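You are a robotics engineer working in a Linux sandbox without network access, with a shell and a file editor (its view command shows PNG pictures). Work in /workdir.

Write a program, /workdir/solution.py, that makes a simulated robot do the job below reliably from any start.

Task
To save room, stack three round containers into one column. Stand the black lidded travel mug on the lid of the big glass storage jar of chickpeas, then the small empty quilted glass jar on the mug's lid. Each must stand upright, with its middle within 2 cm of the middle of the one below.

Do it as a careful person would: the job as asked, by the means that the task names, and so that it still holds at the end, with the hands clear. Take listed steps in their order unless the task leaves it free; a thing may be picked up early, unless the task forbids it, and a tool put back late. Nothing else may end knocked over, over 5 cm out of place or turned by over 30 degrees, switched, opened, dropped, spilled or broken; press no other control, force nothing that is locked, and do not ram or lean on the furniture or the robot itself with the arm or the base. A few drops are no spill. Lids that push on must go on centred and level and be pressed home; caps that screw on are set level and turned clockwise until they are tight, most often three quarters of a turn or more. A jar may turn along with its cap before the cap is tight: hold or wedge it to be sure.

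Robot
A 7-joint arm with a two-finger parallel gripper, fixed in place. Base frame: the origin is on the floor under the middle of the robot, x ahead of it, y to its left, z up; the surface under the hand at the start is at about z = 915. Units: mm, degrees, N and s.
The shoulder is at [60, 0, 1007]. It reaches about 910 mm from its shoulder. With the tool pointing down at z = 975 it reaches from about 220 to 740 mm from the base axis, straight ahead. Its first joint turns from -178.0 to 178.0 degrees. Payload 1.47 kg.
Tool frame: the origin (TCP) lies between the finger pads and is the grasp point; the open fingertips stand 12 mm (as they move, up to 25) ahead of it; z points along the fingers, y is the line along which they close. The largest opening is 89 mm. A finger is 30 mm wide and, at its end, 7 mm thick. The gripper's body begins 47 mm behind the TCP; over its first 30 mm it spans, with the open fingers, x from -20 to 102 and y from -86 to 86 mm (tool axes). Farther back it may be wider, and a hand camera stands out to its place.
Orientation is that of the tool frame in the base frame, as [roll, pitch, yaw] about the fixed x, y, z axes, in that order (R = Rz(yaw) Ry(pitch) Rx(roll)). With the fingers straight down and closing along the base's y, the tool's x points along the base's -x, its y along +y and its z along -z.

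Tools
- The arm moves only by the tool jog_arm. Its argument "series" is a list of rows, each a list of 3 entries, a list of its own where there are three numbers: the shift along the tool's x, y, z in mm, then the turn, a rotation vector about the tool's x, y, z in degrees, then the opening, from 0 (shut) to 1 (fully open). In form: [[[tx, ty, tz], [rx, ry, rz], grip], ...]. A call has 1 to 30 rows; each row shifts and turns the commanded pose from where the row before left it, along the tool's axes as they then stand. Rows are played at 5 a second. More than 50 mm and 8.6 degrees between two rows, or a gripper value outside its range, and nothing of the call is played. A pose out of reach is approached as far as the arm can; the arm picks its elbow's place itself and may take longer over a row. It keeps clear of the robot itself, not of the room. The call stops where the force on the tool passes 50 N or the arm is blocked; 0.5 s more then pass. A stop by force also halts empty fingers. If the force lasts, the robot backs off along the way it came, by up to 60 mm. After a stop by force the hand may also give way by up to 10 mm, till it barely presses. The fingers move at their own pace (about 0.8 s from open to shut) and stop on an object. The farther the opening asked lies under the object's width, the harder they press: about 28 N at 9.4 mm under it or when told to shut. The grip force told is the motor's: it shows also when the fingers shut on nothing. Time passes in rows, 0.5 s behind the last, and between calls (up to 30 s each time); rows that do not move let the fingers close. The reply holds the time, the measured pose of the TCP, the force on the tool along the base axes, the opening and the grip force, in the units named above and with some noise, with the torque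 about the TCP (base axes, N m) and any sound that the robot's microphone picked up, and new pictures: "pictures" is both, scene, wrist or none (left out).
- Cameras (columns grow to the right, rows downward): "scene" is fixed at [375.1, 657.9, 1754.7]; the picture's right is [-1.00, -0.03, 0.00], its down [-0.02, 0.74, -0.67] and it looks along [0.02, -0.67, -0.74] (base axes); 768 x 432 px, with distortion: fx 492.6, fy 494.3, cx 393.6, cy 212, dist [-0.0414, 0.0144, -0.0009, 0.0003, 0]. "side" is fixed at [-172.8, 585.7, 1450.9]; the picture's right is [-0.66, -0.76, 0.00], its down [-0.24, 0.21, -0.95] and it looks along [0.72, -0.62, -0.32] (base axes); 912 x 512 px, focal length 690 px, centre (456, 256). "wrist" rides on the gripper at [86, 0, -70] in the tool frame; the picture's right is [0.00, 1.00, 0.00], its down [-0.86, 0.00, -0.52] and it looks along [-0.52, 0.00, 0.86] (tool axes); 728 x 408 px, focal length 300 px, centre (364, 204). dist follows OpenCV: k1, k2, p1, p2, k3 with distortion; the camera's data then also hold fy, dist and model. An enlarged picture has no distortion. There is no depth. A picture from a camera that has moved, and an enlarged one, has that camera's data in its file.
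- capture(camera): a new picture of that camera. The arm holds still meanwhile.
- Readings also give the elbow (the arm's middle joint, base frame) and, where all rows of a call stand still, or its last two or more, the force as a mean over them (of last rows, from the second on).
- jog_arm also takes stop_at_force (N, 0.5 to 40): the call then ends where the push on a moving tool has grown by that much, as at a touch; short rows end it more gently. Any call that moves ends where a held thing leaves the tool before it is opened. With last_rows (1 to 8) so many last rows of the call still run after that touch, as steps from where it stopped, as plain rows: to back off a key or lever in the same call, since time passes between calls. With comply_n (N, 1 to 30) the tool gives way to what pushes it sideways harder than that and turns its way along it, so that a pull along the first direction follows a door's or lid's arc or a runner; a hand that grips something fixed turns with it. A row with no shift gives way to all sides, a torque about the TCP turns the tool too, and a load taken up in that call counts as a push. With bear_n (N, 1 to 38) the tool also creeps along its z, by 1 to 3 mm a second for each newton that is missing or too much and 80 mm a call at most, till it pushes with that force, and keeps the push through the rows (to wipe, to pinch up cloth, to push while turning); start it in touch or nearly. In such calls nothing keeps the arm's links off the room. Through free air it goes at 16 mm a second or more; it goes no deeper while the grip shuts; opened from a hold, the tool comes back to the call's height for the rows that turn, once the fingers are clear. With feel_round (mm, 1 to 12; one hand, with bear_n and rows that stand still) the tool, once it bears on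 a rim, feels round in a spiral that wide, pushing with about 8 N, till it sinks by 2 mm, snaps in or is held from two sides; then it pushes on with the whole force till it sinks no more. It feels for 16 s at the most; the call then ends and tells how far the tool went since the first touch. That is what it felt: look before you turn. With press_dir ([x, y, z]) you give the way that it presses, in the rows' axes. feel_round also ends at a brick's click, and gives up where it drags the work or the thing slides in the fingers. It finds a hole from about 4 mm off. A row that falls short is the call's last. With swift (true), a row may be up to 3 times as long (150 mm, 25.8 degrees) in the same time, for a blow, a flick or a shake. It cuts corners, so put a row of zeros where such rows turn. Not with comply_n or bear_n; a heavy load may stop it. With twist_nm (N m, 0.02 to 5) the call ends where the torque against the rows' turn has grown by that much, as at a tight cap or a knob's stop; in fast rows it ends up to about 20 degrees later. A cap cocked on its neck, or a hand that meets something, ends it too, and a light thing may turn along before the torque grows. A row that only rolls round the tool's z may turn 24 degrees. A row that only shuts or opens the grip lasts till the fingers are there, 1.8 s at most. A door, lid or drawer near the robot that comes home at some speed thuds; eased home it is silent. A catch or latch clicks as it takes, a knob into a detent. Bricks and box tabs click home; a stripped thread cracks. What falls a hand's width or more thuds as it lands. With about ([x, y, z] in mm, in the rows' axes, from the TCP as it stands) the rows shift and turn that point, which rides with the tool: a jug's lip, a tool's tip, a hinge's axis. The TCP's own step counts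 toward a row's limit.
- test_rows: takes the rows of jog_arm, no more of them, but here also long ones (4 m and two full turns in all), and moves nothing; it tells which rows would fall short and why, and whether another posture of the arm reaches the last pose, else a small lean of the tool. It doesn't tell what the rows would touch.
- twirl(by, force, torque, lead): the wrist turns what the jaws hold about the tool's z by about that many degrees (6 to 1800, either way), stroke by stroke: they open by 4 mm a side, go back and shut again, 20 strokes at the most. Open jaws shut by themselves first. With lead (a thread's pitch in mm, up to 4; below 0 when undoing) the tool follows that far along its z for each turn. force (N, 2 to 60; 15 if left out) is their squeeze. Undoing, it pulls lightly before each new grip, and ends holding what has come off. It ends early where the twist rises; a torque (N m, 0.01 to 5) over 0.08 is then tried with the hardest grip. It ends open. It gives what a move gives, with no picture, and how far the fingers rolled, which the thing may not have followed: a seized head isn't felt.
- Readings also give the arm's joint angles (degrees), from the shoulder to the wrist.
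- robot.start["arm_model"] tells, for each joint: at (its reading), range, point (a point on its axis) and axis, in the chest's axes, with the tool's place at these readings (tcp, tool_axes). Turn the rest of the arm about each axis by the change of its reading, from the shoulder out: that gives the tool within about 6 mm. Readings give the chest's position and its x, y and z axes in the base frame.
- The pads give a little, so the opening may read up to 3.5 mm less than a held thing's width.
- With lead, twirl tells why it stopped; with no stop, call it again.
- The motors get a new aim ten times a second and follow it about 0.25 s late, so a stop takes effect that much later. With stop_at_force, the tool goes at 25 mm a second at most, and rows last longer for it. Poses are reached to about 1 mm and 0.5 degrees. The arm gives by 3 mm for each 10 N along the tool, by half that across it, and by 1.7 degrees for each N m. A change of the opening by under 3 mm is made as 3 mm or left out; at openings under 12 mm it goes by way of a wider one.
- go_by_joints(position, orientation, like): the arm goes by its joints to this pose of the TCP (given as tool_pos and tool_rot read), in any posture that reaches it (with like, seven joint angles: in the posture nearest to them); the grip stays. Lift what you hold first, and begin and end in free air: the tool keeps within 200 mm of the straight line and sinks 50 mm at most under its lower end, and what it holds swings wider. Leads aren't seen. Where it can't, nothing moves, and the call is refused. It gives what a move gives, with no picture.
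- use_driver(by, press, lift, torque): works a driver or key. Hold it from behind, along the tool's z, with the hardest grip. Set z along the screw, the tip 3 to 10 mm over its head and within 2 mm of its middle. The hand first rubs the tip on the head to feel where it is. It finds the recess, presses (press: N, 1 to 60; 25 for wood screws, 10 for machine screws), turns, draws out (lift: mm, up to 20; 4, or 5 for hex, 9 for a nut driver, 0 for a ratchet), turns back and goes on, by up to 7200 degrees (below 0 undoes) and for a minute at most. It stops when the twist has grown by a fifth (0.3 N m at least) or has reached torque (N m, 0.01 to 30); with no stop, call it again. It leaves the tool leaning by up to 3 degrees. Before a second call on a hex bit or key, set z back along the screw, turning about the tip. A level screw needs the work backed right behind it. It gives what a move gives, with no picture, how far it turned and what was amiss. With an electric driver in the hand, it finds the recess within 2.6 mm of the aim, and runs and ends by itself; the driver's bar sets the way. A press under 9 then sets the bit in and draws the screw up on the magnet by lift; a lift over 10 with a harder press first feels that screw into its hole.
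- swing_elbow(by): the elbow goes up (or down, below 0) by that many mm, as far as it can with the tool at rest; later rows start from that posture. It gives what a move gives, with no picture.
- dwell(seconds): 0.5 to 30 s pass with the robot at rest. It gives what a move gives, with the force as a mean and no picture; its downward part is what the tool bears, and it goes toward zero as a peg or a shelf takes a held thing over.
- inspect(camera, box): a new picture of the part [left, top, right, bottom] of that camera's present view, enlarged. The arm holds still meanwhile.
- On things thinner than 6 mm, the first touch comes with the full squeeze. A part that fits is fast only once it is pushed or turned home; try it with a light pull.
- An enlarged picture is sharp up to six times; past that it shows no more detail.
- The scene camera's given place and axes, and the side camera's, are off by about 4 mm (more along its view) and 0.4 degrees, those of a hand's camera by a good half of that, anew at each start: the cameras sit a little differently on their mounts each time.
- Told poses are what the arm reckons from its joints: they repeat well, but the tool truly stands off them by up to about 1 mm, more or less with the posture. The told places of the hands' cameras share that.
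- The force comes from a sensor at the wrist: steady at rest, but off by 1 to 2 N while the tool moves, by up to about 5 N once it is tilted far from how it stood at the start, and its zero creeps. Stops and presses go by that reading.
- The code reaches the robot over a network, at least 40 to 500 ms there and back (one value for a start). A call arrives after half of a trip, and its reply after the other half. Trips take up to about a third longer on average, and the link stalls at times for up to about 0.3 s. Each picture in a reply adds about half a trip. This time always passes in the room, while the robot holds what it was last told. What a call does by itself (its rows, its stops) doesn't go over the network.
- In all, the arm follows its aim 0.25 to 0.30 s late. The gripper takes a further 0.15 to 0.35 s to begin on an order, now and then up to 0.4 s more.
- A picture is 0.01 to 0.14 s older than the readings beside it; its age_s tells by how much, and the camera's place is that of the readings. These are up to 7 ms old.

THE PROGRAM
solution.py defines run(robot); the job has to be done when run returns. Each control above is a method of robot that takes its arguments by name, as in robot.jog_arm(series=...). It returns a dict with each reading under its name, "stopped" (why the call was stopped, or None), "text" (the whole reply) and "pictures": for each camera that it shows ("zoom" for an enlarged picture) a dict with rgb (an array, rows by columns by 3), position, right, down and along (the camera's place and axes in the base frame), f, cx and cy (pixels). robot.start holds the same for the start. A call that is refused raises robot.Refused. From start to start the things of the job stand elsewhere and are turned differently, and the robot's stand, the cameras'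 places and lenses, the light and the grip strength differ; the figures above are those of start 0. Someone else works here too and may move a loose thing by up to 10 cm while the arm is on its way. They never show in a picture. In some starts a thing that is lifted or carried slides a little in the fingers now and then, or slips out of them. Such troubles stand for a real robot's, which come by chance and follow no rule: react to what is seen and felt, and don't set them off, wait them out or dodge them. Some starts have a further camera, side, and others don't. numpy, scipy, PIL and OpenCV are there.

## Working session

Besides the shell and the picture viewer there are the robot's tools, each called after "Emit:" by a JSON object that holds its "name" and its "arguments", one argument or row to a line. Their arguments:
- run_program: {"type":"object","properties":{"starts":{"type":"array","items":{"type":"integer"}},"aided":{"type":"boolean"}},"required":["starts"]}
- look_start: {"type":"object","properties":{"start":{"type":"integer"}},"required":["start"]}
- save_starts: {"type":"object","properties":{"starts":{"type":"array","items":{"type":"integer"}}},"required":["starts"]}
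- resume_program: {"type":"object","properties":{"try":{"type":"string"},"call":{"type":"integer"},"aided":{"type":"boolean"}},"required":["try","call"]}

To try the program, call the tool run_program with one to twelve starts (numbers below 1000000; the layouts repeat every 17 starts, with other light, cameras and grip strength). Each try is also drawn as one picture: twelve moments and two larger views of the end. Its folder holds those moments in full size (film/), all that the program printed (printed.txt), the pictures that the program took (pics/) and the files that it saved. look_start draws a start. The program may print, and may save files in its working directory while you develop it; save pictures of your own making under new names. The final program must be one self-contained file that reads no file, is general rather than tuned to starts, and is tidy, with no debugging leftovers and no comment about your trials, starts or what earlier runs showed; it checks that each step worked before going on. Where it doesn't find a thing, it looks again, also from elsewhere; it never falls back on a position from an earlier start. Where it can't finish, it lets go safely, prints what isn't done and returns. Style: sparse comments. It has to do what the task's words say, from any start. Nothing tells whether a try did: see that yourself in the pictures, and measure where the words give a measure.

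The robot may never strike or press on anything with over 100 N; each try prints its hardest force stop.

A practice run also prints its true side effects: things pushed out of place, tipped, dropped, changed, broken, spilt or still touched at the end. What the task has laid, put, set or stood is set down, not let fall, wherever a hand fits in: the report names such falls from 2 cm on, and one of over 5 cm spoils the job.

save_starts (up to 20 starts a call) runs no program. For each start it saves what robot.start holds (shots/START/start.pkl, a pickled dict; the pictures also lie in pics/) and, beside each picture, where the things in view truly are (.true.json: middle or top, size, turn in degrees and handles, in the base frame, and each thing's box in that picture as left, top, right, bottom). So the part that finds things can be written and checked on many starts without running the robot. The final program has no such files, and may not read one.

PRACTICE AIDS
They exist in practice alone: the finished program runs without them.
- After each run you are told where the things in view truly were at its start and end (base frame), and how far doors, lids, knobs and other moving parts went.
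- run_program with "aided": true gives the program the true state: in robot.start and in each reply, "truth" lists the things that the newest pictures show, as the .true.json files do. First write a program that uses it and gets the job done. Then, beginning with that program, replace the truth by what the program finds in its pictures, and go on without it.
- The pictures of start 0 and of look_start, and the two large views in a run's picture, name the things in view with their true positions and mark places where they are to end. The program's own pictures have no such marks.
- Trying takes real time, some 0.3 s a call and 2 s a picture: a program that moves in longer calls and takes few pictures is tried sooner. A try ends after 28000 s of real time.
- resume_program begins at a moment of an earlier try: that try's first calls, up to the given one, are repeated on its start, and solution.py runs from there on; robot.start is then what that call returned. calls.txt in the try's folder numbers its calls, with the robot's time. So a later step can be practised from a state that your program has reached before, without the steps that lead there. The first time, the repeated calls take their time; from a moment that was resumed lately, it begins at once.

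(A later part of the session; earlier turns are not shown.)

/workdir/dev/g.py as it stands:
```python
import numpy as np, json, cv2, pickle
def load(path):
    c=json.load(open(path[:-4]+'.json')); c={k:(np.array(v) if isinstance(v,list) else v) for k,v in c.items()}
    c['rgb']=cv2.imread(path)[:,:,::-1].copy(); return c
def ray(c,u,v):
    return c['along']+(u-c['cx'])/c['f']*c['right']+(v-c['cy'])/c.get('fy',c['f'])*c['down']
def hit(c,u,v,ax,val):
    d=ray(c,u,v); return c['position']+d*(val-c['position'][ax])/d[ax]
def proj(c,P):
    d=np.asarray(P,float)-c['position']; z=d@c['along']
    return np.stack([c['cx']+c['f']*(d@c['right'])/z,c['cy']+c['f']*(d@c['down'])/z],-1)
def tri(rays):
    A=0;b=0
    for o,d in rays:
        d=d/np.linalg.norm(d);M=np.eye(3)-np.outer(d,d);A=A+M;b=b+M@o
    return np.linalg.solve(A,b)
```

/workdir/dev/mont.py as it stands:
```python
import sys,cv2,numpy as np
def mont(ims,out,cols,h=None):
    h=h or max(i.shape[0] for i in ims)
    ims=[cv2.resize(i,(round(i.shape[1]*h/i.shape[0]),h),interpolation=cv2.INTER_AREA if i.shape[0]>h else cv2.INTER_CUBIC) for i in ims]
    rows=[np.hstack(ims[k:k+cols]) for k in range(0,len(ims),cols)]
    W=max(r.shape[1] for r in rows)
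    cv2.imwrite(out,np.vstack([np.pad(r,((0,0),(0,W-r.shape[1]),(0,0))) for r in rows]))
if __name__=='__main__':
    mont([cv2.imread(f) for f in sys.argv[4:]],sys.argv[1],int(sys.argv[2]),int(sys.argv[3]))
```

Emit:
{"name": "run_program", "arguments": {
  "starts": [5,6,8,9,10,11,12,15,16],
  "aided": true
}}

```text
start 5: the program ran to its end; ended at 77 s after 34 calls; force stops 0; side effects: none; picture: runs/006_start5/film.png
truly, at the start (base frame, mm): travel mug middle [365.0, 62.0, 991.0], turned 146.0 degrees; glass storage jar middle [514.0, -97.0, 997.0], turned 84.0 degrees; quilted glass jar middle [390.0, -331.0, 964.0], turned 50.0 degrees; lid middle [514.0, -97.0, 1082.0], turned 84.0 degrees; lid middle [365.0, 62.0, 1075.0], turned 146.0 degrees
truly, at the end (base frame, mm): travel mug middle [513.0, -95.0, 1171.0], turned 123.0 degrees; glass storage jar middle [514.0, -97.0, 997.0], turned 84.0 degrees; quilted glass jar middle [512.0, -96.0, 1319.0], turned 85.0 degrees; lid middle [513.0, -95.0, 1255.0], turned 123.0 degrees; lid middle [514.0, -97.0, 1082.0], turned 84.0 degrees
truly, parts that move: kettle switch turns from 0 (shut) to 14 (open) degrees: 0 at the start, 0 to 0 on the way, 0 at the end
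[-24.9, -48.8, 6.9, 105.8, 15.9, 85.8, -14.0]
[-0.2, -48.1, 0.0, 106.5, 0.3, 83.6, -0.1]
travel mug 50 10 22 117 every row is in reach
down -0.40000000000009095 None stopped in row 16: t 0 [  0.6  -0.5 -77.4]
quilted glass jar 50 -45 22 116 every row is in reach
down -0.09999999999990905 None stopped in row 17: t 0 [  0.8   0.4 -27.3]

start 6: the program ran to its end; ended at 81 s after 34 calls; force stops 0; side effects: none; picture: runs/006_start6/film.png
truly, at the start (base frame, mm): travel mug middle [399.0, 237.0, 991.0], turned 5.0 degrees; glass storage jar middle [462.0, 13.0, 997.0], turned -161.0 degrees; quilted glass jar middle [415.0, -412.0, 964.0], turned -103.0 degrees; lid middle [399.0, 237.0, 1075.0], turned 5.0 degrees; lid middle [462.0, 13.0, 1082.0], turned -161.0 degrees
truly, at the end (base frame, mm): travel mug middle [462.0, 12.0, 1171.0], turned -28.0 degrees; glass storage jar middle [462.0, 13.0, 997.0], turned -161.0 degrees; quilted glass jar middle [461.0, 12.0, 1319.0], turned -52.0 degrees; lid middle [462.0, 12.0, 1255.0], turned -28.0 degrees; lid middle [462.0, 13.0, 1082.0], turned -161.0 degrees
[30.0, -49.4, -8.0, 105.5, -19.7, 87.6, 17.2]
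[0.1, -47.9, -0.1, 106.3, 0.1, 83.8, 0.0]
travel mug 50 35 22 89 every row is in reach
down 0.2999999999999545 None stopped in row 16: t 1 [  0.2  -0.8 -76.4]
quilted glass jar 50 -50 22 190 every row is in reach
down -0.2999999999999545 None stopped in row 17: t 0 [ -0.6  -0.3 -26.8]

start 8: the program ran to its end; ended at 75 s after 34 calls; force stops 0; side effects: none; picture: runs/006_start8/film.png
truly, at the start (base frame, mm): travel mug middle [474.0, 105.0, 991.0], turned 2.0 degrees; glass storage jar middle [481.0, -10.0, 997.0], turned -6.0 degrees; quilted glass jar middle [590.0, -217.0, 964.0], turned 167.0 degrees; lid middle [481.0, -10.0, 1082.0], turned -6.0 degrees; lid middle [474.0, 105.0, 1075.0], turned 2.0 degrees
truly, at the end (base frame, mm): travel mug middle [481.0, -11.0, 1171.0], turned 46.0 degrees; glass storage jar middle [481.0, -10.0, 997.0], turned -6.0 degrees; quilted glass jar middle [481.0, -11.0, 1319.0], turned -175.0 degrees; lid middle [481.0, -11.0, 1255.0], turned 46.0 degrees; lid middle [481.0, -10.0, 1082.0], turned -6.0 degrees
truly, parts that move: kettle switch turns from 0 (shut) to 14 (open) degrees: 0 at the start, 0 to 0 on the way, 0 at the end; kettle lid turns from 0 (shut) to 82 (open) degrees: -0 at the start, -0 to -0 on the way, -0 at the end
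[-14.1, -48.4, 4.0, 106.2, 9.2, 84.5, -8.0]
[-0.1, -48.1, 0.1, 106.5, -0.1, 83.6, 0.2]
travel mug 50 -45 22 25 every row is in reach
down 0.09999999999990905 None stopped in row 17: t 0 [  0.3  -0.2 -76.7]
quilted glass jar 50 -20 22 43 every row is in reach
down 0.20000000000004547 None stopped in row 17: t 0 [  0.3  -0.5 -26.2]

start 9: the program ran to its end; ended at 85 s after 39 calls; force stops 0; side effects: none; picture: runs/006_start9/film.png
truly, at the start (base frame, mm): travel mug middle [469.0, 242.0, 991.0], turned 126.0 degrees; glass storage jar middle [509.0, 73.0, 997.0], turned -155.0 degrees; quilted glass jar middle [451.0, -171.0, 964.0], turned -76.0 degrees; lid middle [509.0, 73.0, 1082.0], turned -155.0 degrees; lid middle [469.0, 242.0, 1075.0], turned 126.0 degrees
truly, at the end (base frame, mm): travel mug middle [509.0, 73.0, 1171.0], turned 105.0 degrees; glass storage jar middle [509.0, 73.0, 997.0], turned -155.0 degrees; quilted glass jar middle [508.0, 72.0, 1319.0], turned -40.0 degrees; lid middle [509.0, 73.0, 1255.0], turned 105.0 degrees; lid middle [509.0, 73.0, 1082.0], turned -155.0 degrees
truly, parts that move: kettle switch turns from 0 (shut) to 14 (open) degrees: 0 at the start, 0 to 0 on the way, 0 at the end
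[13.3, -48.4, -3.6, 106.3, -8.9, 84.4, 7.4]
[0.3, -48.0, 0.0, 106.3, -0.2, 83.8, -0.2]
travel mug 50 30 22 33 every row is in reach
down 0.0 None stopped in row 18: t 0 [  0.2   0.  -76.9]
quilted glass jar 50 -25 22 109 every row is in reach
MOVED quilted glass jar [ 451. -171.  964.] [ 450. -182.  964.]
quilted glass jar 50 -30 22 151 every row is in reach
down 0.7999999999999545 None stopped in row 16: t 1 [  0.5  -0.8 -26.5]

start 10: the program ran to its end; ended at 78 s after 35 calls; force stops 0; side effects: none; picture: runs/006_start10/film.png
truly, at the start (base frame, mm): travel mug middle [472.0, 342.0, 991.0], turned 127.0 degrees; glass storage jar middle [542.0, 113.0, 997.0], turned 179.0 degrees; quilted glass jar middle [554.0, -4.0, 964.0], turned -80.0 degrees; lid middle [542.0, 113.0, 1082.0], turned 179.0 degrees; lid middle [472.0, 342.0, 1075.0], turned 127.0 degrees
truly, at the end (base frame, mm): travel mug middle [541.0, 113.0, 1171.0], turned 100.0 degrees; glass storage jar middle [542.0, 113.0, 997.0], turned 179.0 degrees; quilted glass jar middle [542.0, 113.0, 1319.0], turned -122.0 degrees; lid middle [541.0, 113.0, 1255.0], turned 100.0 degrees; lid middle [542.0, 113.0, 1082.0], turned 179.0 degrees
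[36.6, -50.1, -9.5, 105.0, -23.8, 89.2, 20.6]
[0.0, -47.8, 0.0, 106.2, 0.0, 83.8, 0.2]
travel mug 50 40 22 95 every row is in reach
down 0.5 None stopped in row 16: t 0 [  0.5   0.3 -75.8]
quilted glass jar 50 55 22 26 every row is in reach
down -0.09999999999990905 None stopped in row 16: t 0 [ -1.5  -0.4 -26.3]

start 11: the program ran to its end; ended at 89 s after 34 calls; force stops 0; side effects: quilted jar tipped; picture: runs/006_start11/film.png
truly, at the start (base frame, mm): travel mug middle [378.0, 351.0, 991.0], turned -128.0 degrees; glass storage jar middle [474.0, 53.0, 997.0], turned 100.0 degrees; quilted glass jar middle [499.0, -293.0, 964.0], turned 14.0 degrees; lid middle [378.0, 351.0, 1075.0], turned -128.0 degrees; lid middle [474.0, 53.0, 1082.0], turned 100.0 degrees
truly, at the end (base frame, mm): travel mug middle [473.0, 53.0, 1171.0], turned -171.0 degrees; glass storage jar middle [474.0, 53.0, 997.0], turned 100.0 degrees; quilted glass jar middle [593.0, -135.0, 955.0], turned -35.0 degrees; lid middle [473.0, 53.0, 1255.0], turned -171.0 degrees; lid middle [474.0, 53.0, 1082.0], turned 100.0 degrees; dinner plate middle [715.0, -255.0, 927.0], turned -90.0 degrees; kettle switch middle [778.0, -444.0, 953.0], turned to 0.0 degrees (shut 0.0, open 14.0)
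truly, parts that move: kettle switch turns from 0 (shut) to 14 (open) degrees: 0 at the start, 0 to 0 on the way, 0 at the end; kettle lid turns from 0 (shut) to 82 (open) degrees: -0 at the start, -0 to -0 on the way, -0 at the end; spray bottle trigger turns from 0 (shut) to 20 (open) degrees: -0 at the start, -0 to -0 on the way, -0 at the end
[8.6, -48.2, -2.5, 106.5, -5.5, 83.8, 4.7]
[0.3, -48.1, -0.1, 106.5, 0.0, 83.6, -0.1]
travel mug 50 50 22 160 every row is in reach
down 0.8000000000001819 None stopped in row 16: t 0 [  0.9   0.2 -75.1]
quilted glass jar 50 -35 22 149 every row is in reach
MOVED quilted glass jar [ 499. -293.  964.] [ 509. -269.  964.]
quilted glass jar 50 -25 22 102 every row is in reach
LOST quilted glass jar stopped in row 20: the held thing left the tool; the commanded pose is now the measured one 95.87501250906416 65.2
tipped

start 12: the program ran to its end; ended at 74 s after 34 calls; force stops 0; side effects: none; picture: runs/006_start12/film.png
truly, at the start (base frame, mm): travel mug middle [408.0, 273.0, 991.0], turned -103.0 degrees; glass storage jar middle [430.0, 129.0, 997.0], turned -65.0 degrees; quilted glass jar middle [443.0, -132.0, 964.0], turned 151.0 degrees; lid middle [408.0, 273.0, 1075.0], turned -103.0 degrees; lid middle [430.0, 129.0, 1082.0], turned -65.0 degrees
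truly, at the end (base frame, mm): travel mug middle [429.0, 129.0, 1171.0], turned -89.0 degrees; glass storage jar middle [430.0, 129.0, 997.0], turned -65.0 degrees; quilted glass jar middle [429.0, 129.0, 1319.0], turned -165.0 degrees; lid middle [429.0, 129.0, 1255.0], turned -89.0 degrees; lid middle [430.0, 129.0, 1082.0], turned -65.0 degrees
[15.1, -48.3, -4.1, 106.2, -9.9, 84.4, 8.7]
[0.1, -48.0, 0.0, 106.4, -0.1, 83.6, 0.0]
travel mug 50 5 22 25 every row is in reach
down 0.3999999999998636 None stopped in row 16: t 0 [  0.8   0.  -75.9]
quilted glass jar 50 -20 22 104 every row is in reach
down 0.0 None stopped in row 17: t 0 [ -0.4   0.3 -27.4]

start 15: the program ran to its end; ended at 82 s after 34 calls; force stops 0; side effects: none; picture: runs/006_start15/film.png
truly, at the start (base frame, mm): travel mug middle [499.0, 372.0, 991.0], turned -7.0 degrees; glass storage jar middle [435.0, 37.0, 997.0], turned -160.0 degrees; quilted glass jar middle [413.0, -117.0, 964.0], turned -26.0 degrees; lid middle [435.0, 37.0, 1082.0], turned -160.0 degrees; lid middle [499.0, 372.0, 1075.0], turned -7.0 degrees
truly, at the end (base frame, mm): travel mug middle [435.0, 37.0, 1171.0], turned -41.0 degrees; glass storage jar middle [435.0, 37.0, 997.0], turned -160.0 degrees; quilted glass jar middle [435.0, 35.0, 1319.0], turned -20.0 degrees; lid middle [435.0, 37.0, 1255.0], turned -41.0 degrees; lid middle [435.0, 37.0, 1082.0], turned -160.0 degrees
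truly, parts that move: top drawer slides from 0 (shut) to 575 (open) mm: 0 at the start, 0 to 0 on the way, 0 at the end
[34.6, -50.2, -8.9, 105.6, -22.6, 88.2, 20.0]
[0.1, -47.7, -0.1, 106.0, 0.1, 84.0, -0.1]
travel mug 50 40 22 135 every row is in reach
down 0.7000000000000455 None stopped in row 17: t 0 [  0.7  -0.3 -76.6]
quilted glass jar 50 -10 22 25 every row is in reach
down 0.7999999999999545 None stopped in row 15: t 1 [  0.3   0.  -29.3]

start 16: the program ran to its end; ended at 85 s after 34 calls; force stops 0; side effects: none; picture: runs/006_start16/film.png
truly, at the start (base frame, mm): travel mug middle [500.0, 307.0, 991.0], turned 109.0 degrees; glass storage jar middle [431.0, -40.0, 997.0], turned -159.0 degrees; quilted glass jar middle [431.0, -316.0, 964.0], turned 63.0 degrees; lid middle [500.0, 307.0, 1075.0], turned 109.0 degrees; lid middle [431.0, -40.0, 1082.0], turned -159.0 degrees
truly, at the end (base frame, mm): travel mug middle [431.0, -40.0, 1171.0], turned 68.0 degrees; glass storage jar middle [431.0, -40.0, 997.0], turned -159.0 degrees; quilted glass jar middle [431.0, -39.0, 1319.0], turned 97.0 degrees; lid middle [431.0, -40.0, 1255.0], turned 68.0 degrees; lid middle [431.0, -40.0, 1082.0], turned -159.0 degrees
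truly, parts that move: top drawer slides from 0 (shut) to 575 (open) mm: 0 at the start, 0 to 0 on the way, 0 at the end; kettle switch turns from 0 (shut) to 14 (open) degrees: 0 at the start, 0 to 0 on the way, 0 at the end
[9.2, -48.1, -2.7, 106.3, -5.9, 83.8, 4.8]
[0.1, -47.9, 0.0, 106.3, -0.1, 83.8, 0.2]
travel mug 50 35 22 158 every row is in reach
down -0.2999999999999545 None stopped in row 18: t 0 [  0.7  -0.2 -76.5]
quilted glass jar 50 -40 22 95 every row is in reach
down 0.0 None stopped in row 18: t 0 [  0.2   0.  -26.6]
```

```bash
cd /workdir/dev; cat > prof.py <<'E'
from g import *
P='../runs/002_start0/pics/'
def unwarp(c,centre,H,R,s=6):
    d=c['position'][:2]-centre; d/=np.linalg.norm(d); l=np.array([-d[1],d[0],0])
    r,z=np.meshgrid(np.arange(-R,R,1/s),np.arange(H,-25,-1/s))
    X=np.r_[centre,915]+r[...,None]*l+z[...,None]*np.array([0,0,1])
    uv=proj(c,X).astype(np.float32)
    im=cv2.remap(c['rgb'][:,:,::-1],uv[...,0],uv[...,1],cv2.INTER_CUBIC)
    for k in range(-R,R,10): cv2.line(im,((k+R)*s,0),((k+R)*s,12),(0,0,255)); 
    for k in range(0,H,10): cv2.line(im,(0,(H-k)*s),(14,(H-k)*s),(0,0,255)); cv2.putText(im,str(k),(16,(H-k)*s+4),0,.4,(0,0,255))
    return im
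a=unwarp(load(P+'001_zoom.png'),np.array([501,308.]),200,60,5)
b=unwarp(load(P+'003_zoom.png'),np.array([497,-121.]),125,60,7)
g=cv2.cvtColor(a,cv2.COLOR_BGR2GRAY)
for z in range(0,180,6):
    row=g[(200-z)*5]; m=row<75; i=300
    l=i
    while m[l]: l-=1
    r=i
    while m[r]: r+=1
    print(z,(r-l-1)/10,(r+l)/10-60,end=' | ')
from mont import mont
mont([a,b],'../pics/a.jpg',2)
E
python3 prof.py; cd ..; python3 - <<'E'
import pickle,cv2,numpy as np,sys
sys.path.insert(0,'dev')
from mont import mont
log=pickle.load(open('runs/006_start16/out.pkl','rb'))
ims=[]
for tag,r in log:
    if tag=='pre50': im=r['pictures']['wrist']['rgb'][:,:,::-1]; ims.append(cv2.resize(im[120:408,180:560],None,fx=2.5,fy=2.5,interpolation=cv2.INTER_CUBIC))
mont(ims,'pics/b.jpg',2)
E
```

```text
0 27.7 -1.0 | 6 28.8 -0.5 | 12 28.7 -0.6000000000000014 | 18 28.6 -0.5 | 24 29.1 0.0 | 30 28.9 0.0 | 36 29.4 0.29999999999999716 | 42 29.7 0.20000000000000284 | 48 29.6 0.10000000000000142 | 54 26.3 0.7999999999999972 | 60 27.7 0.6000000000000014 | 66 30.4 0.5 | 72 33.6 0.29999999999999716 | 78 35.7 0.7999999999999972 | 84 35.9 0.3999999999999986 | 90 36.4 0.10000000000000142 | 96 36.4 0.29999999999999716 | 102 36.7 0.6000000000000014 | 108 36.8 0.8999999999999986 | 114 36.9 0.7999999999999972 | 120 36.9 0.7999999999999972 | 126 37.1 0.7999999999999972 | 132 18.6 -17.700000000000003 | 138 27.1 0.6000000000000014 | 144 36.0 0.5 | 150 37.8 0.7000000000000028 | 156 -0.1 0.0 | 162 -0.1 0.0 | 168 -0.1 0.0 | 174 -0.1 0.0 | 
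```

View /workdir/pics/a.jpg

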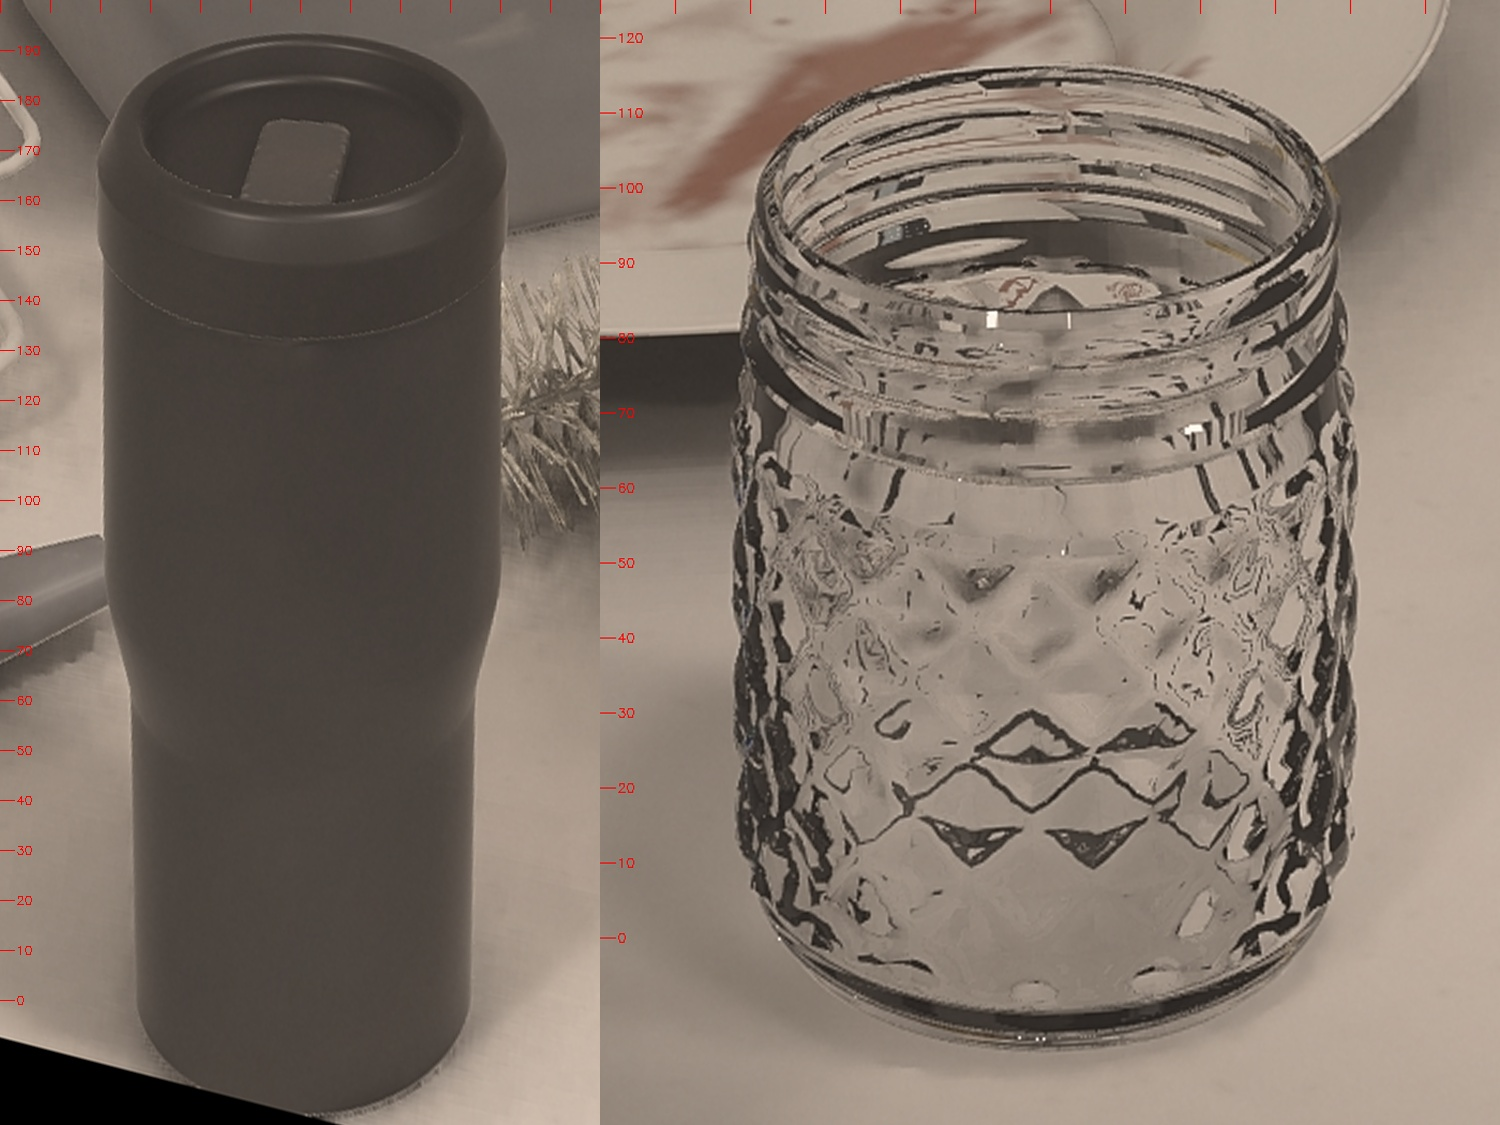

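View /workdir/pics/b.jpg

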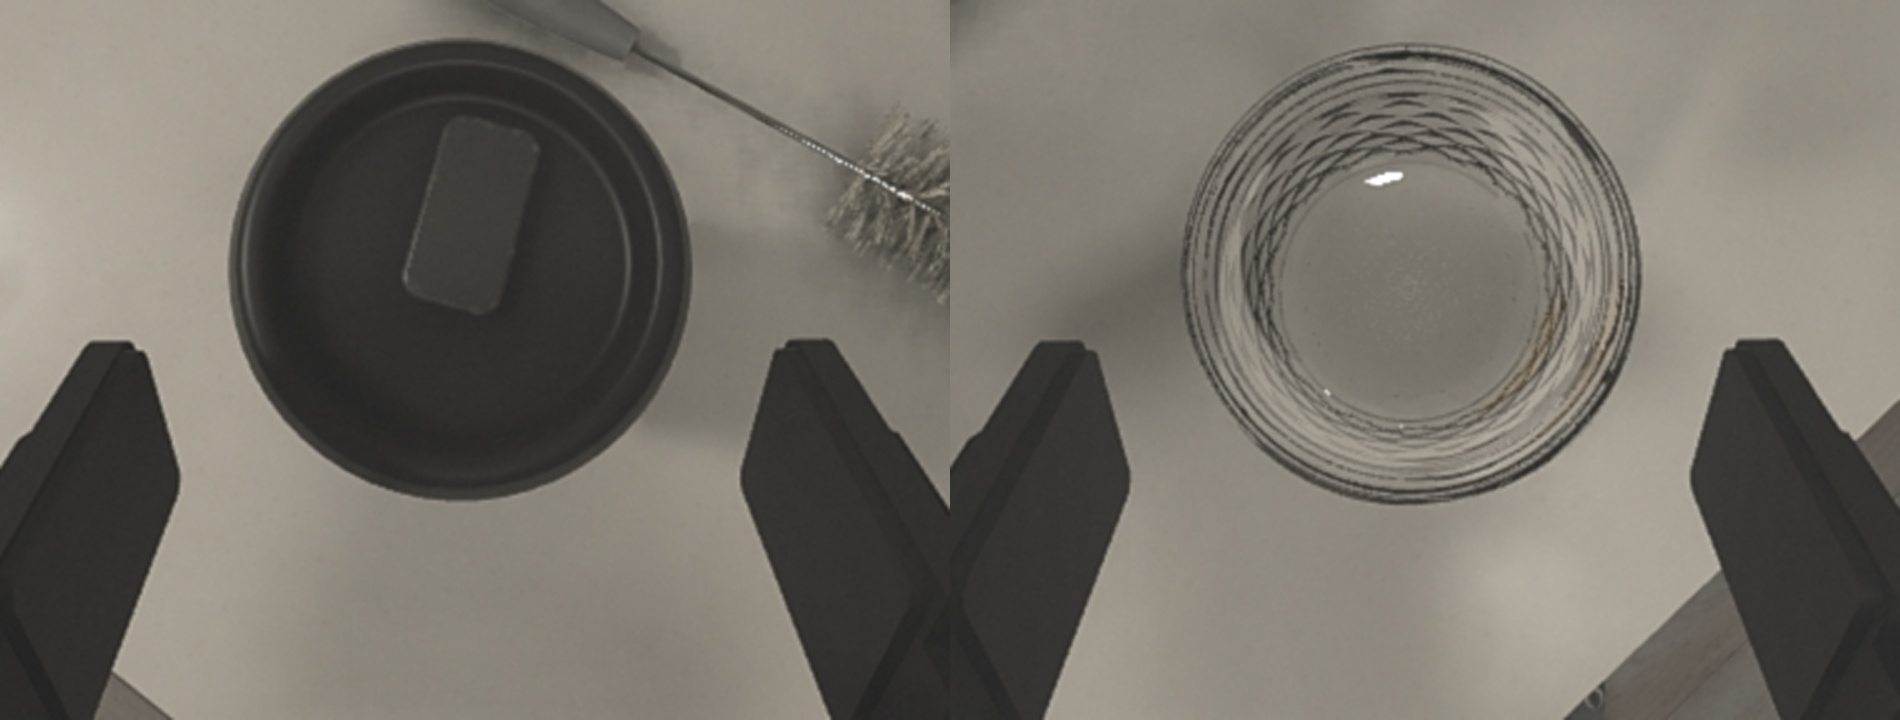

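```bash
cd /workdir/dev; cat > vis.py <<'E'
import itertools
from dataclasses import dataclass
from functools import cached_property

import cv2
import numpy as np
from scipy.ndimage import maximum_filter
from scipy.spatial.transform import Rotation

X, Y, UP = np.eye(3)
COUNTER = 915.0
AREA = ((280, 800), (-600, 560))


@dataclass(frozen=True)
class Kind:
    name: str
    height: float
    radius: float
    parts: tuple  # convex pieces of the profile, as (height, radius) pairs
    cue: str
    edge: str


JAR = Kind("storage jar", 180, 50, (((164, 50), (178.5, 50), (180, 48.5)),), "wood", "wood")
MUG = Kind("travel mug", 175, 41, (((0, 32), (2, 33.3), (62, 34.3)),
           ((62, 34.3), (82, 39.5), (153, 41), (167, 41), (175, 37))), "black", "shade")
GLASS = Kind("quilted jar", 98, 40, (((0, 35.5), (5, 38.5), (15, 40.3), (72, 40.3),
             (93, 39), (98, 37.7)),), "facets", "shade")


def unit(v):
    return v / np.linalg.norm(v, axis=-1, keepdims=True)


def turn(axis, degrees):
    return Rotation.from_rotvec(np.multiply.outer(np.radians(degrees), axis)).as_matrix()


@dataclass
class Thing:
    kind: Kind
    base: np.ndarray
    axis: np.ndarray
    score: float = 0.0

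    @property
    def top(self):
        return self.base + self.kind.height * self.axis

    @property
    def middle(self):
        return (self.base + self.top) / 2

    @property
    def upright(self):
        return self.axis[2] > 0.9

    def rings(self, profile, count=72, grow=0.0):
        a = unit(np.cross(self.axis, X if self.upright else UP))
        t = np.linspace(0, 2 * np.pi, count, endpoint=False)[:, None]
        ring = np.cos(t) * a + np.sin(t) * np.cross(self.axis, a)
        return np.vstack([self.base + h * self.axis + (r + grow) * ring for h, r in profile])


def sample(image, uv):
    flat = uv.reshape(-1, uv.shape[-2], 2).astype(np.float32)
    out = np.concatenate([cv2.remap(image, part, None, cv2.INTER_LINEAR)
                          for part in np.array_split(flat, len(flat) // 30000 + 1)])
    return out.reshape(uv.shape[:-1] + image.shape[2:])


def blur(image, sigma):
    return cv2.GaussianBlur(image, (0, 0), sigma)


def gradient(image, sigma):
    return np.dstack(np.gradient(blur(image, sigma))[::-1]) * (2.5 * np.hypot(sigma, 0.8))


class View:
    """A picture of the hand camera, with the parts that the hand hides masked."""

    def __init__(self, picture, tcp, axes, width, offset):
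        self.rgb = picture["rgb"].astype(np.float32) + 4
        self.position = picture["position"] + axes @ offset
        self.axes = np.array([picture["right"], picture["down"], picture["along"]])
        self.f, self.centre = picture["f"], np.array([picture["cx"], picture["cy"]]) - 0.5
        self.free = np.zeros(self.rgb.shape[:2], np.float32)
        self.free[3:-3, 3:-3] = 1
        for side in (-1, 1):
            finger = [(x, side * (width / 2 + y), z) for x in (-18, 18)
                      for y, z in ((-2, 15), (11, 15), (-3, -30), (22, -30), (-15, -47), (45, -47))]
            self.hide(tcp + np.array(finger) @ axes.T)

    def project(self, points):
        local = (points - self.position) @ self.axes.T
        return self.centre + self.f * local[..., :2] / np.maximum(local[..., 2:], 5)

    def hide(self, points):
        cv2.fillConvexPoly(self.free, cv2.convexHull(self.project(points).astype(np.int32)), 0)

    @cached_property
    def grey(self):
        return self.rgb.mean(2)

    @cached_property
    def white(self):
        low, high = np.percentile(self.grey, [55, 90])
        return np.median(self.rgb[(self.grey >= low) & (self.grey <= high)], axis=0)

    @cached_property
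    def shade(self):
        return -np.log(self.grey)

    @cached_property
    def tint(self):
        r, g, b = cv2.split(np.log(blur(self.rgb, 0.8) / self.white))
        return (r + g) / 2 - b, r - g

    @cached_property
    def wood(self):
        yellow, red = self.tint
        return np.clip((yellow - 0.6 * np.maximum(red - 0.5 * yellow, 0)) / 0.5, 0, 1)

    @cached_property
    def black(self):
        return np.clip((0.62 - self.grey / self.white.mean()) / 0.17, 0, 1)

    @cached_property
    def facets(self):
        grey = blur(self.grey, 0.6)
        closed = cv2.morphologyEx(grey, cv2.MORPH_CLOSE, np.ones((7, 7)))
        lines = np.clip((closed - grey) / self.white.mean() / 0.1 - 0.4, 0, 1)
        plain = np.clip(2 - np.hypot(*self.tint) / 0.1, 0, 1)
        return np.clip(2.5 * blur(lines * plain, 2.5), 0, 1)


def outline(view, thing):
    """Points on the thing's silhouette, and their outward normals in the picture."""
    hulls = []
    for part in thing.kind.parts:
        points = thing.rings(part)
        uv = view.project(points).astype(np.float32)
        order = cv2.convexHull(uv, returnPoints=False)[:, 0]
        hulls.append((points[order], uv[order]))
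    found = []
    for points, uv in hulls:
        step = np.roll(uv, -1, 0) - uv
        length = np.r_[0, np.cumsum(np.linalg.norm(step, axis=1))]
        at = np.arange(0, length[-1], max(2.5, length[-1] / 160))
        k = np.searchsorted(length, at, "right") - 1
        share = ((at - length[k]) / (length[k + 1] - length[k]))[:, None]
        spots = points[k] + share * (np.roll(points, -1, 0) - points)[k]
        normals = unit(step[k][:, ::-1] * [1, -1])
        keep = [all(cv2.pointPolygonTest(other, tuple(p), False) < 0
                    for _, other in hulls if other is not uv)
                for p in view.project(spots) + normals]
        found.append(np.hstack([spots, normals])[keep])
    found = np.vstack(found)
    return found[:, :3], found[:, 3:]


def edge_support(view, slope, points, normals, gap):
    """How well the picture's edges agree with each of many candidate outlines."""
    uv = view.project(points)
    seen = sample(view.free, uv)
    g = sample(slope, uv)
    across = -(g * normals).sum(-1)
    along = np.abs(g[..., 0] * normals[:, 1] - g[..., 1] * normals[:, 0])
    beyond = np.abs((sample(slope, uv + gap * normals) * normals).sum(-1))
    soft = lambda v: v / (np.abs(v) + 0.15)
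    value = soft(np.maximum(across - along, 0)) - 0.5 * soft(beyond)
    return (value * seen).sum(-1) / np.maximum(seen.sum(-1), 0.4 * len(normals))


def fit(view, thing, span, ways=(X, Y)):
    """Shifts the thing, by up to span along the ways, till its outline lies on edges."""
    cue = getattr(view, thing.kind.edge)
    scale = view.f / np.linalg.norm(thing.top - view.position)
    reach = 7 if len(ways) < 3 else 5
    grid = np.array(list(itertools.product(range(-reach, reach + 1), repeat=len(ways))))
    step = span / reach
    while True:
        sigma = max(0.7, 0.5 * step * scale)
        points, normals = outline(view, thing)
        shifts = step * grid @ np.array(ways)
        score = edge_support(view, gradient(cue, sigma), points + shifts[:, None], normals, 2 + 2.5 * sigma)
        thing = Thing(thing.kind, thing.base + shifts[score.argmax()], thing.axis, score.max())
        if step < 0.3:
            return thing
        step /= 3


def finger_offset(views):
    pass
E
cat > data.py <<'E'
import pickle,glob,numpy as np
from scipy.spatial.transform import Rotation
def pose(r): return np.array(r['tool_pos']),Rotation.from_euler('xyz',r['tool_rot'],degrees=True).as_matrix()
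def runs(pat='../runs/00[456]*/out.pkl'):
    for f in sorted(glob.glob(pat)):
        log=pickle.load(open(f,'rb'))
        if len(log)<5: continue
        last=None;out=[];truth={}
        for tag,r in log:
            if 'tool_pos' in r: last=r
            for t in r.get('truth',[]): truth[t['name']]=t
            if 'wrist' in r.get('pictures',{}): out.append((tag,r['pictures']['wrist'],last,dict(truth)))
        yield f.split('/')[-2],out
E
cat > t1.py <<'E'
from vis import *; from data import *
from mont import mont
np.set_printoptions(precision=2,suppress=True)
# finger edges: fit a camera offset per run
def fingers(w):
    pts=[];nrm=[]
    for s in(-1,1):
        for a,b in (((12,w,12),(-12,w,12)),((-15,w,8),(-15,w,-22)),((15,w+3,12),(15,w+6,12)),((15,w+7,9),(15,w+7,0))):
            pts.append(np.linspace(a,b,12)*[1,s,1])
    return pts
ims=[]
for name,seq in list(runs())[:24:4]:
    tag,pic,r,tr=[s for s in seq if s[0] in('pre50','pre')][-1]
    p,R=pose(r); v=View(pic,p,R,r['width'],np.zeros(3))
    im=cv2.resize(pic['rgb'][:,:,::-1],None,fx=3,fy=3,interpolation=cv2.INTER_CUBIC)
    for seg in fingers(44.4):
        for u in v.project(p+seg@R.T): cv2.circle(im,tuple(((u+.5)*3).astype(int)),2,(0,0,255),-1)
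    cs,_=cv2.findContours(cv2.resize(v.free,None,fx=3,fy=3).astype(np.uint8),0,1); cv2.drawContours(im,cs,-1,(0,255,0))
    t=tr['quilted glass jar']; th=Thing(GLASS,np.array(t['centre'])-[0,0,49],UP)
    pts,n=outline(v,th)
    for u,k in zip(v.project(pts),n): cv2.line(im,tuple(((u+.5)*3).astype(int)),tuple(((u+.5)*3+8*k).astype(int)),(255,0,0))
    ims.append(im[400:,250:-250])
mont(ims,'../pics/a.jpg',2,450)
E
python3 t1.py
```

```text
(no output)
```

View /workdir/pics/a.jpg

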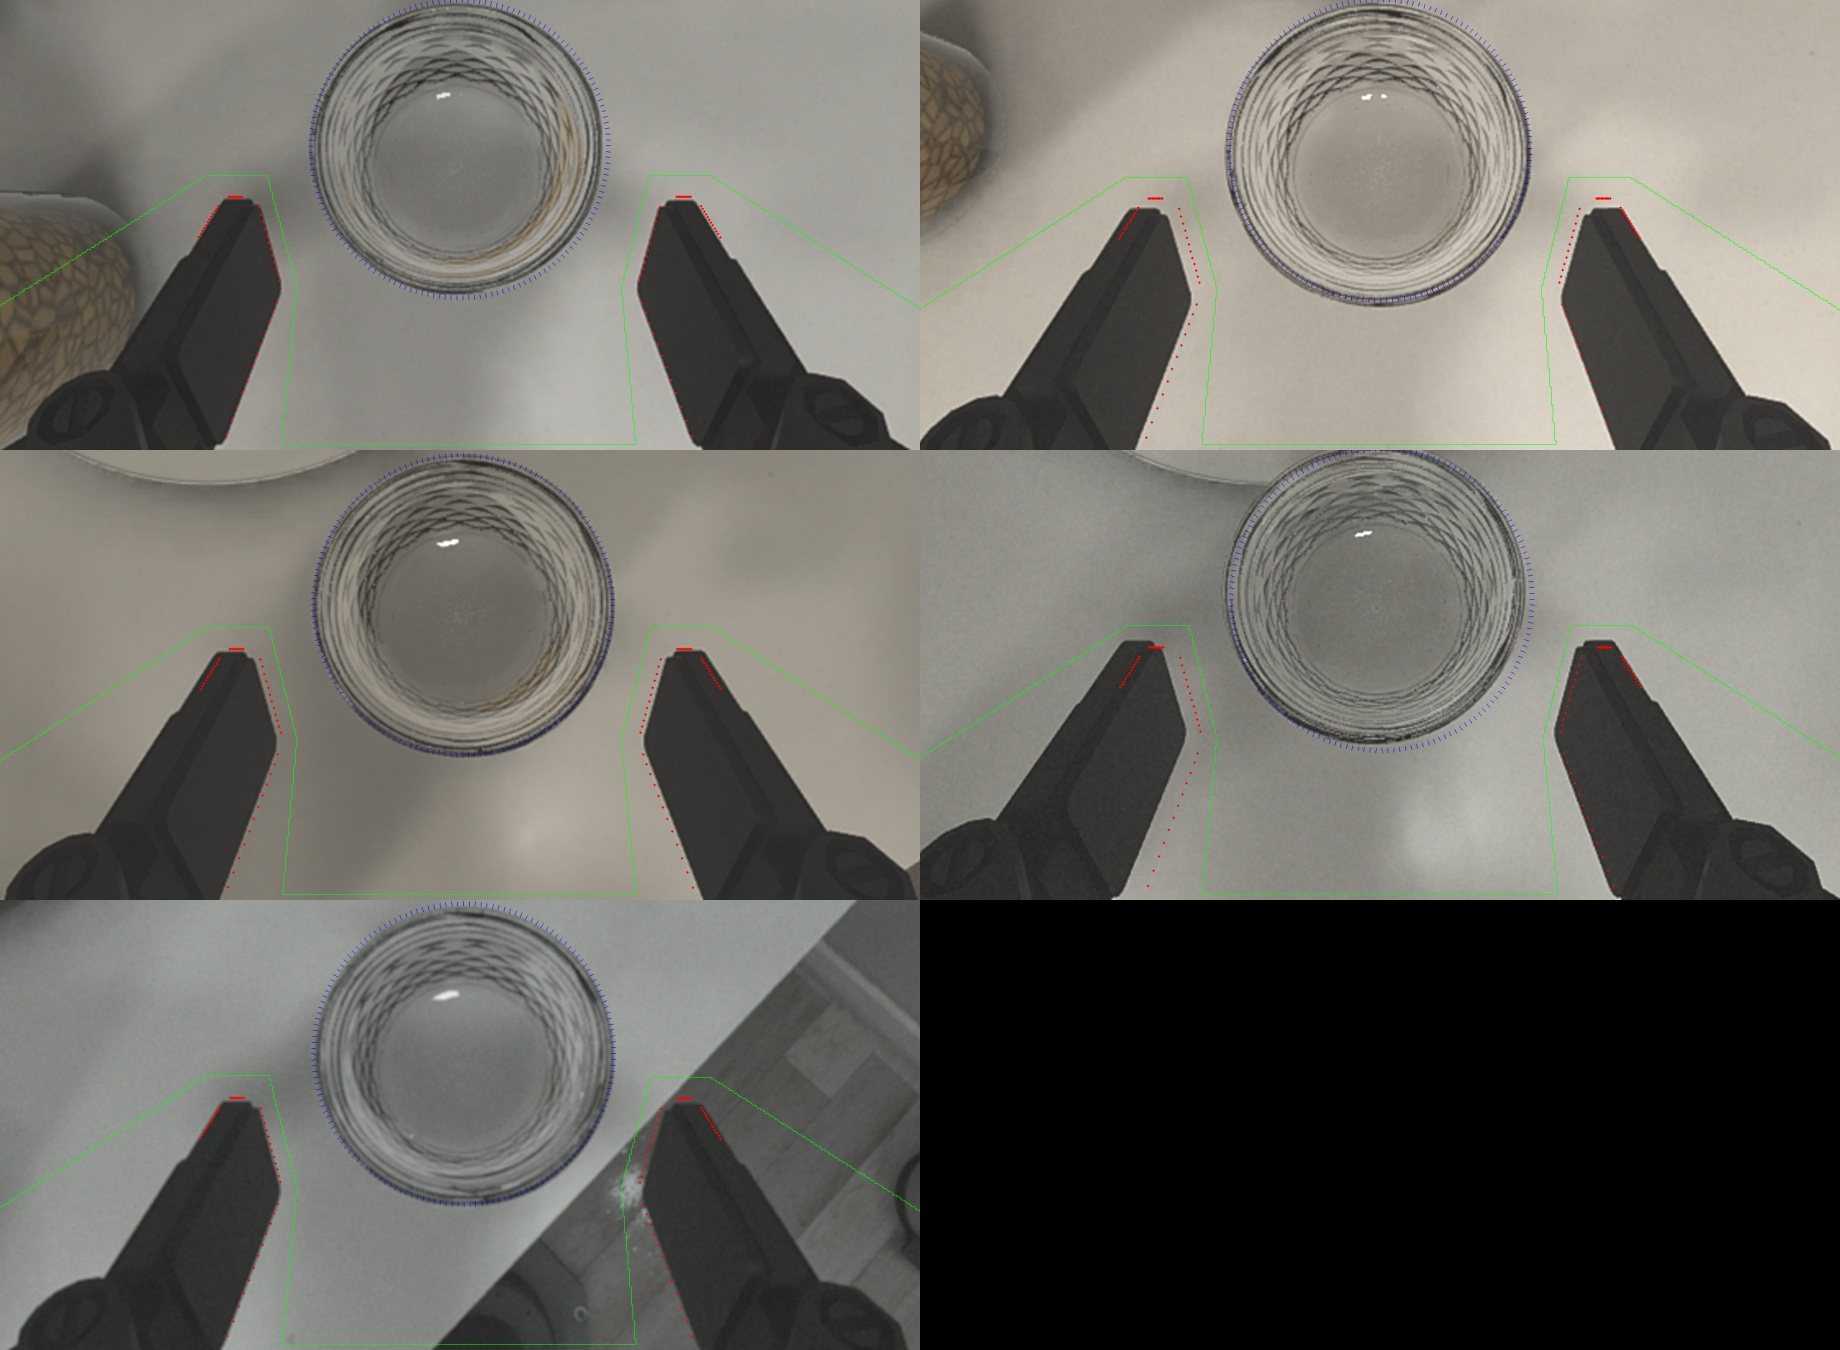

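```bash
cd /workdir/dev; python3 - <<'E'
s=open('vis.py').read()
s=s[:s.index('def fit(')]
s+='''def align(view, cue, silhouette, span, ways):
    """The shift, up to span along the ways, that lays a silhouette on the edges of a cue."""
    reach = 7 if len(ways) < 3 else 5
    grid = np.array(list(itertools.product(range(-reach, reach + 1), repeat=len(ways))))
    shift, step = np.zeros(3), span / reach
    while True:
        points, normals = silhouette(shift)
        if len(points) < 10:
            return shift, 0.0
        scale = view.f / np.linalg.norm(points - view.position, axis=1).mean()
        sigma = max(0.7, 0.5 * step * scale)
        shifts = step * grid @ np.array(ways)
        score = edge_support(view, gradient(cue, sigma), points + shifts[:, None], normals, 2 + 2.5 * sigma)
        shift = shift + shifts[score.argmax()]
        if step < 0.3:
            return shift, score.max()
        step /= 3


def fit(view, thing, span, ways=(X, Y)):
    shifted = lambda shift: Thing(thing.kind, thing.base + shift, thing.axis)
    shift, score = align(view, getattr(view, thing.kind.edge),
                         lambda shift: outline(view, shifted(shift)), span, ways)
    return Thing(thing.kind, thing.base + shift, thing.axis, score)

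TIP=11.5
def camera_offset(view, tcp, axes, width):
    """How far the camera sits from its told place (tool axes), judged by the open fingers."""
    w = width / 2
    edges = [((12, w, TIP), (-12, w, TIP)), ((-15, w, 8), (-15, w, -20)),
             ((15, w + 6, TIP), (15, w + 3, TIP)), ((15, w + 7, 0), (15, w + 7, 9))]
    points, normals = [], []
    for side, ends in itertools.product((-1, 1), edges):
        line = tcp + (np.linspace(*ends, 12) * [1, side, 1]) @ axes.T
        du, dv = unit(view.project(line[-1]) - view.project(line[0]))
        points.extend(line)
        normals.extend([(-side * dv, side * du)] * len(line))
    view.free[:] = 1
    shift, score = align(view, view.shade, lambda shift: (np.array(points) + shift, np.array(normals)), 7, axes.T)
    return -shift @ axes, score


def candidates(view, kind, height, area, axes, count):
    """The likeliest places for a thing, by its cue inside and just outside of it."""
    cue = blur(getattr(view, kind.cue), 1.5)
    xs, ys = (np.arange(low, high, 7.0) for low, high in area)
    places = np.stack(np.meshgrid(xs, ys, [height]), -1).reshape(-1, 1, 3)
    profile = sum(kind.parts, ())
    heights = np.linspace(profile[0][0], kind.height, 6)[1:]
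    body = list(zip(heights, np.interp(heights, *np.transpose(profile))))
    scores = []
    for axis in axes:
        thing = Thing(kind, np.zeros(3), axis)
        means = []
        for points in thing.rings(body, 8, -8), thing.rings(body[1::3], 16, 16):
            uv = view.project(places + points)
            seen = sample(view.free, uv)
            means.append((sample(cue, uv) * seen).sum(1) / np.maximum(seen.sum(1), 0.6 * len(points)))
        scores.append((means[0] - 0.7 * means[1]).reshape(len(ys), len(xs)))
    best, which = np.max(scores, 0), np.argmax(scores, 0).ravel()
    peaks = np.flatnonzero((best == maximum_filter(best, 7)) & (best > 0.1))
    peaks = peaks[np.argsort(-best.ravel()[peaks])][:count]
    return [Thing(kind, places[k, 0], axes[which[k]], best.ravel()[k]) for k in peaks]
'''
open('vis.py','w').write(s)
E
cat > t2.py <<'E'
from vis import *; from data import *
import time,collections
np.set_printoptions(precision=1,suppress=True,linewidth=200)
KN={'travel mug':(MUG,76.5),'quilted glass jar':(GLASS,49),'glass storage jar':(JAR,82)}
E=collections.defaultdict(list); offs=[]
for name,seq in runs():
    oo=[]
    for tag,pic,r,tr in seq:
        if tag in('start','survey','over','move'):
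            p,R=pose(r); o,sc=camera_offset(View(pic,p,R,r['width'],np.zeros(3)),p,R,r['width']); oo.append((sc,o))
    off=np.median([o for s,o in oo],0); offs.append(off)
    print(name,off,np.abs(np.array([o for s,o in oo])-off).max(0),np.array([100*s for s,o in oo]))
    for tag,pic,r,tr in seq:
        p,R=pose(r)
        for n,(K,hh) in KN.items():
            c=np.array(tr[n]['centre'])
            if tr[n]['tilt']>1: continue
            if tag in('pre','pre50','pre90','over','out','in') and K is not JAR and np.linalg.norm((c-p)[:2])<80 or tag=='side' and K is (JAR if p[2]<1340 else MUG) and r['width']<85:
                v=View(pic,p,R,r['width'],off); b=c-[0,0,hh]; b[2]=min((915,1095,1270),key=lambda z:abs(z-b[2]))
                if tag=='out' and (K is MUG and p[2]>1340 or K is GLASS and p[2]<1340): continue
                f=fit(v,Thing(K,b+[4,-5,0],UP),12); e=f.base-b
                E[K.name,tag].append([e@np.cross(UP,R[:,1]),e@R[:,1],100*f.score])
print(np.mean(offs,0),np.std(offs,0))
for k,v in sorted(E.items()): v=np.array(v); print(k,len(v),'mean',v.mean(0),'sd',v.std(0),'min',v.min(0),'max',v.max(0))
E
time python3 t2.py
```

```text
004_start0 [ 0.4  0.2 -0.4] [0.5 0.1 0.2] [58.6 82.6 77.6 71.2]
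004_start1 [-0.2 -0.5  5. ] [0.4 0.2 0.2] [74.1 74.2 77.6 76.1]
004_start2 [-0.9 -1.9  1.5] [0.4 0.4 0.1] [68.6 75.2 72.4 79.8]
004_start3 [ 4.8 -2.3  1.3] [0.3 0.2 0.4] [63.8 73.4 80.2 76.7]
004_start4 [-1.2  1.   4. ] [0.2 0.5 0.4] [64.3 73.3 75.2 81.3]
004_start7 [-0.3  1.4 -0.9] [0.5 0.2 0.2] [75.6 80.5 74.8 79.1]
005_start13 [ 1.7 -0.6  6.2] [0.5 0.3 0.5] [63.7 64.8 76.6 73.2 75. ]
005_start14 [-5.2  1.2  3.6] [0.4 0.5 0.5] [61.9 70.2 74.4 79.5]
005_start16 [-1.7  0.3  2.2] [0.3 0.6 0.5] [73.2 73.4 78.  73.7 71.6]
005_start2 [-1.  -1.9  1.4] [0.4 0.5 0.2] [68.6 66.7 73.5 74.9]
005_start9 [-1.9 -1.6  4.7] [0.3 0.5 0.2] [61.9 68.  74.7 68.3 69.3]
006_start10 [-1.1 -0.4  3.2] [0.3 0.4 0.4] [71.3 64.7 69.1 50.6]
006_start11 [-4.   2.8  1.7] [0.5 0.6 0.6] [75.4 75.7 78.2 78.5 80.1]
006_start12 [0.2 0.2 0.1] [0.2 0.2 0.4] [79.2 71.2 68.1 73.3]
006_start15 [-2.5 -0.2  5.2] [0.2 0.3 0.2] [57.2 66.4 74.1 67.3]
006_start16 [-1.7 -0.1  2.2] [0.3 0.2 0.5] [73.2 74.2 77.3 73.7]
006_start5 [-0.5 -0.2  1.5] [0.4 0.2 0.2] [75.8 72.9 68.6 70.9]
006_start6 [ 0.6 -0.7 -0.8] [0.3 0.4 0.3] [77.2 70.8 72.3 78.7]
006_start8 [0.7 2.  2. ] [0.4 0.3 0.3] [74.1 67.8 53.4 73. ]
006_start9 [-1.9 -1.6  4.7] [0.6 0.5 0.5] [61.9 67.5 75.2 69.8 71.9]
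[-0.8 -0.1  2.4] [2.  1.3 2. ]
('quilted jar', 'in') 21 mean [ 0.3 -0.2 47.9] sd [0.6 0.6 5.3] min [-1.6 -1.7 37.3] max [ 1.2  0.6 56.2]
('quilted jar', 'out') 17 mean [-0.  -0.2 58.8] sd [0.6 0.6 9.1] min [-1.6 -1.1 37.6] max [ 1.1  0.6 69.7]
('quilted jar', 'over') 25 mean [ 0.1 -0.4 60.4] sd [0.8 0.8 6.5] min [-1.4 -1.6 42.7] max [ 1.7  1.3 71.2]
('quilted jar', 'pre') 11 mean [ 2.1 -0.2 59.3] sd [ 6.7  0.8 16. ] min [-0.6 -1.9  9.7] max [23.2  0.9 67.6]
('quilted jar', 'pre50') 15 mean [-0.  -0.1 56.1] sd [ 0.4  0.5 10.4] min [-1.1 -1.7 35.8] max [ 0.6  0.8 71.2]
('quilted jar', 'pre90') 18 mean [-1.   1.  49.4] sd [ 2.4  3.1 17.8] min [-8.7 -0.6  4.4] max [ 5.5 12.1 71.7]
('storage jar', 'side') 14 mean [-0.6 -1.5 58.1] sd [1.  0.8 2.1] min [-2.  -2.6 54.9] max [ 1.1 -0.1 63. ]
('travel mug', 'in') 20 mean [-0.3 -0.1 55.7] sd [0.3 0.6 2.1] min [-0.9 -1.8 50.3] max [ 0.4  0.7 59. ]
('travel mug', 'out') 20 mean [ 0.4 -0.3 54.5] sd [0.5 0.5 9.6] min [-0.7 -1.2 39.3] max [ 1.2  0.9 71.7]
('travel mug', 'over') 20 mean [ 0.3 -0.2 77.2] sd [0.9 0.6 1.9] min [-0.8 -1.5 72.4] max [ 2.6  1.2 80.1]
('travel mug', 'pre') 12 mean [ 0.1 -0.4 56.9] sd [ 0.6  0.7 11.5] min [-1.  -1.8 35.5] max [ 1.4  0.5 69.3]
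('travel mug', 'pre50') 14 mean [ 0.4 -0.2 49.9] sd [ 0.4  0.4 10. ] min [-0.8 -1.2 33.3] max [ 1.1  0.4 65.6]
('travel mug', 'pre90') 14 mean [-0.  -0.2 66.9] sd [0.3 0.4 5.3] min [-0.4 -0.8 51.4] max [ 0.4  0.4 76.9]
('travel mug', 'side') 12 mean [-0.3  1.1 51.3] sd [0.7 0.9 3.5] min [-1.5 -0.7 43.9] max [ 1.2  3.1 55.4]
real	0m9.959s
user	0m9.474s
sys	0m0.948s
```

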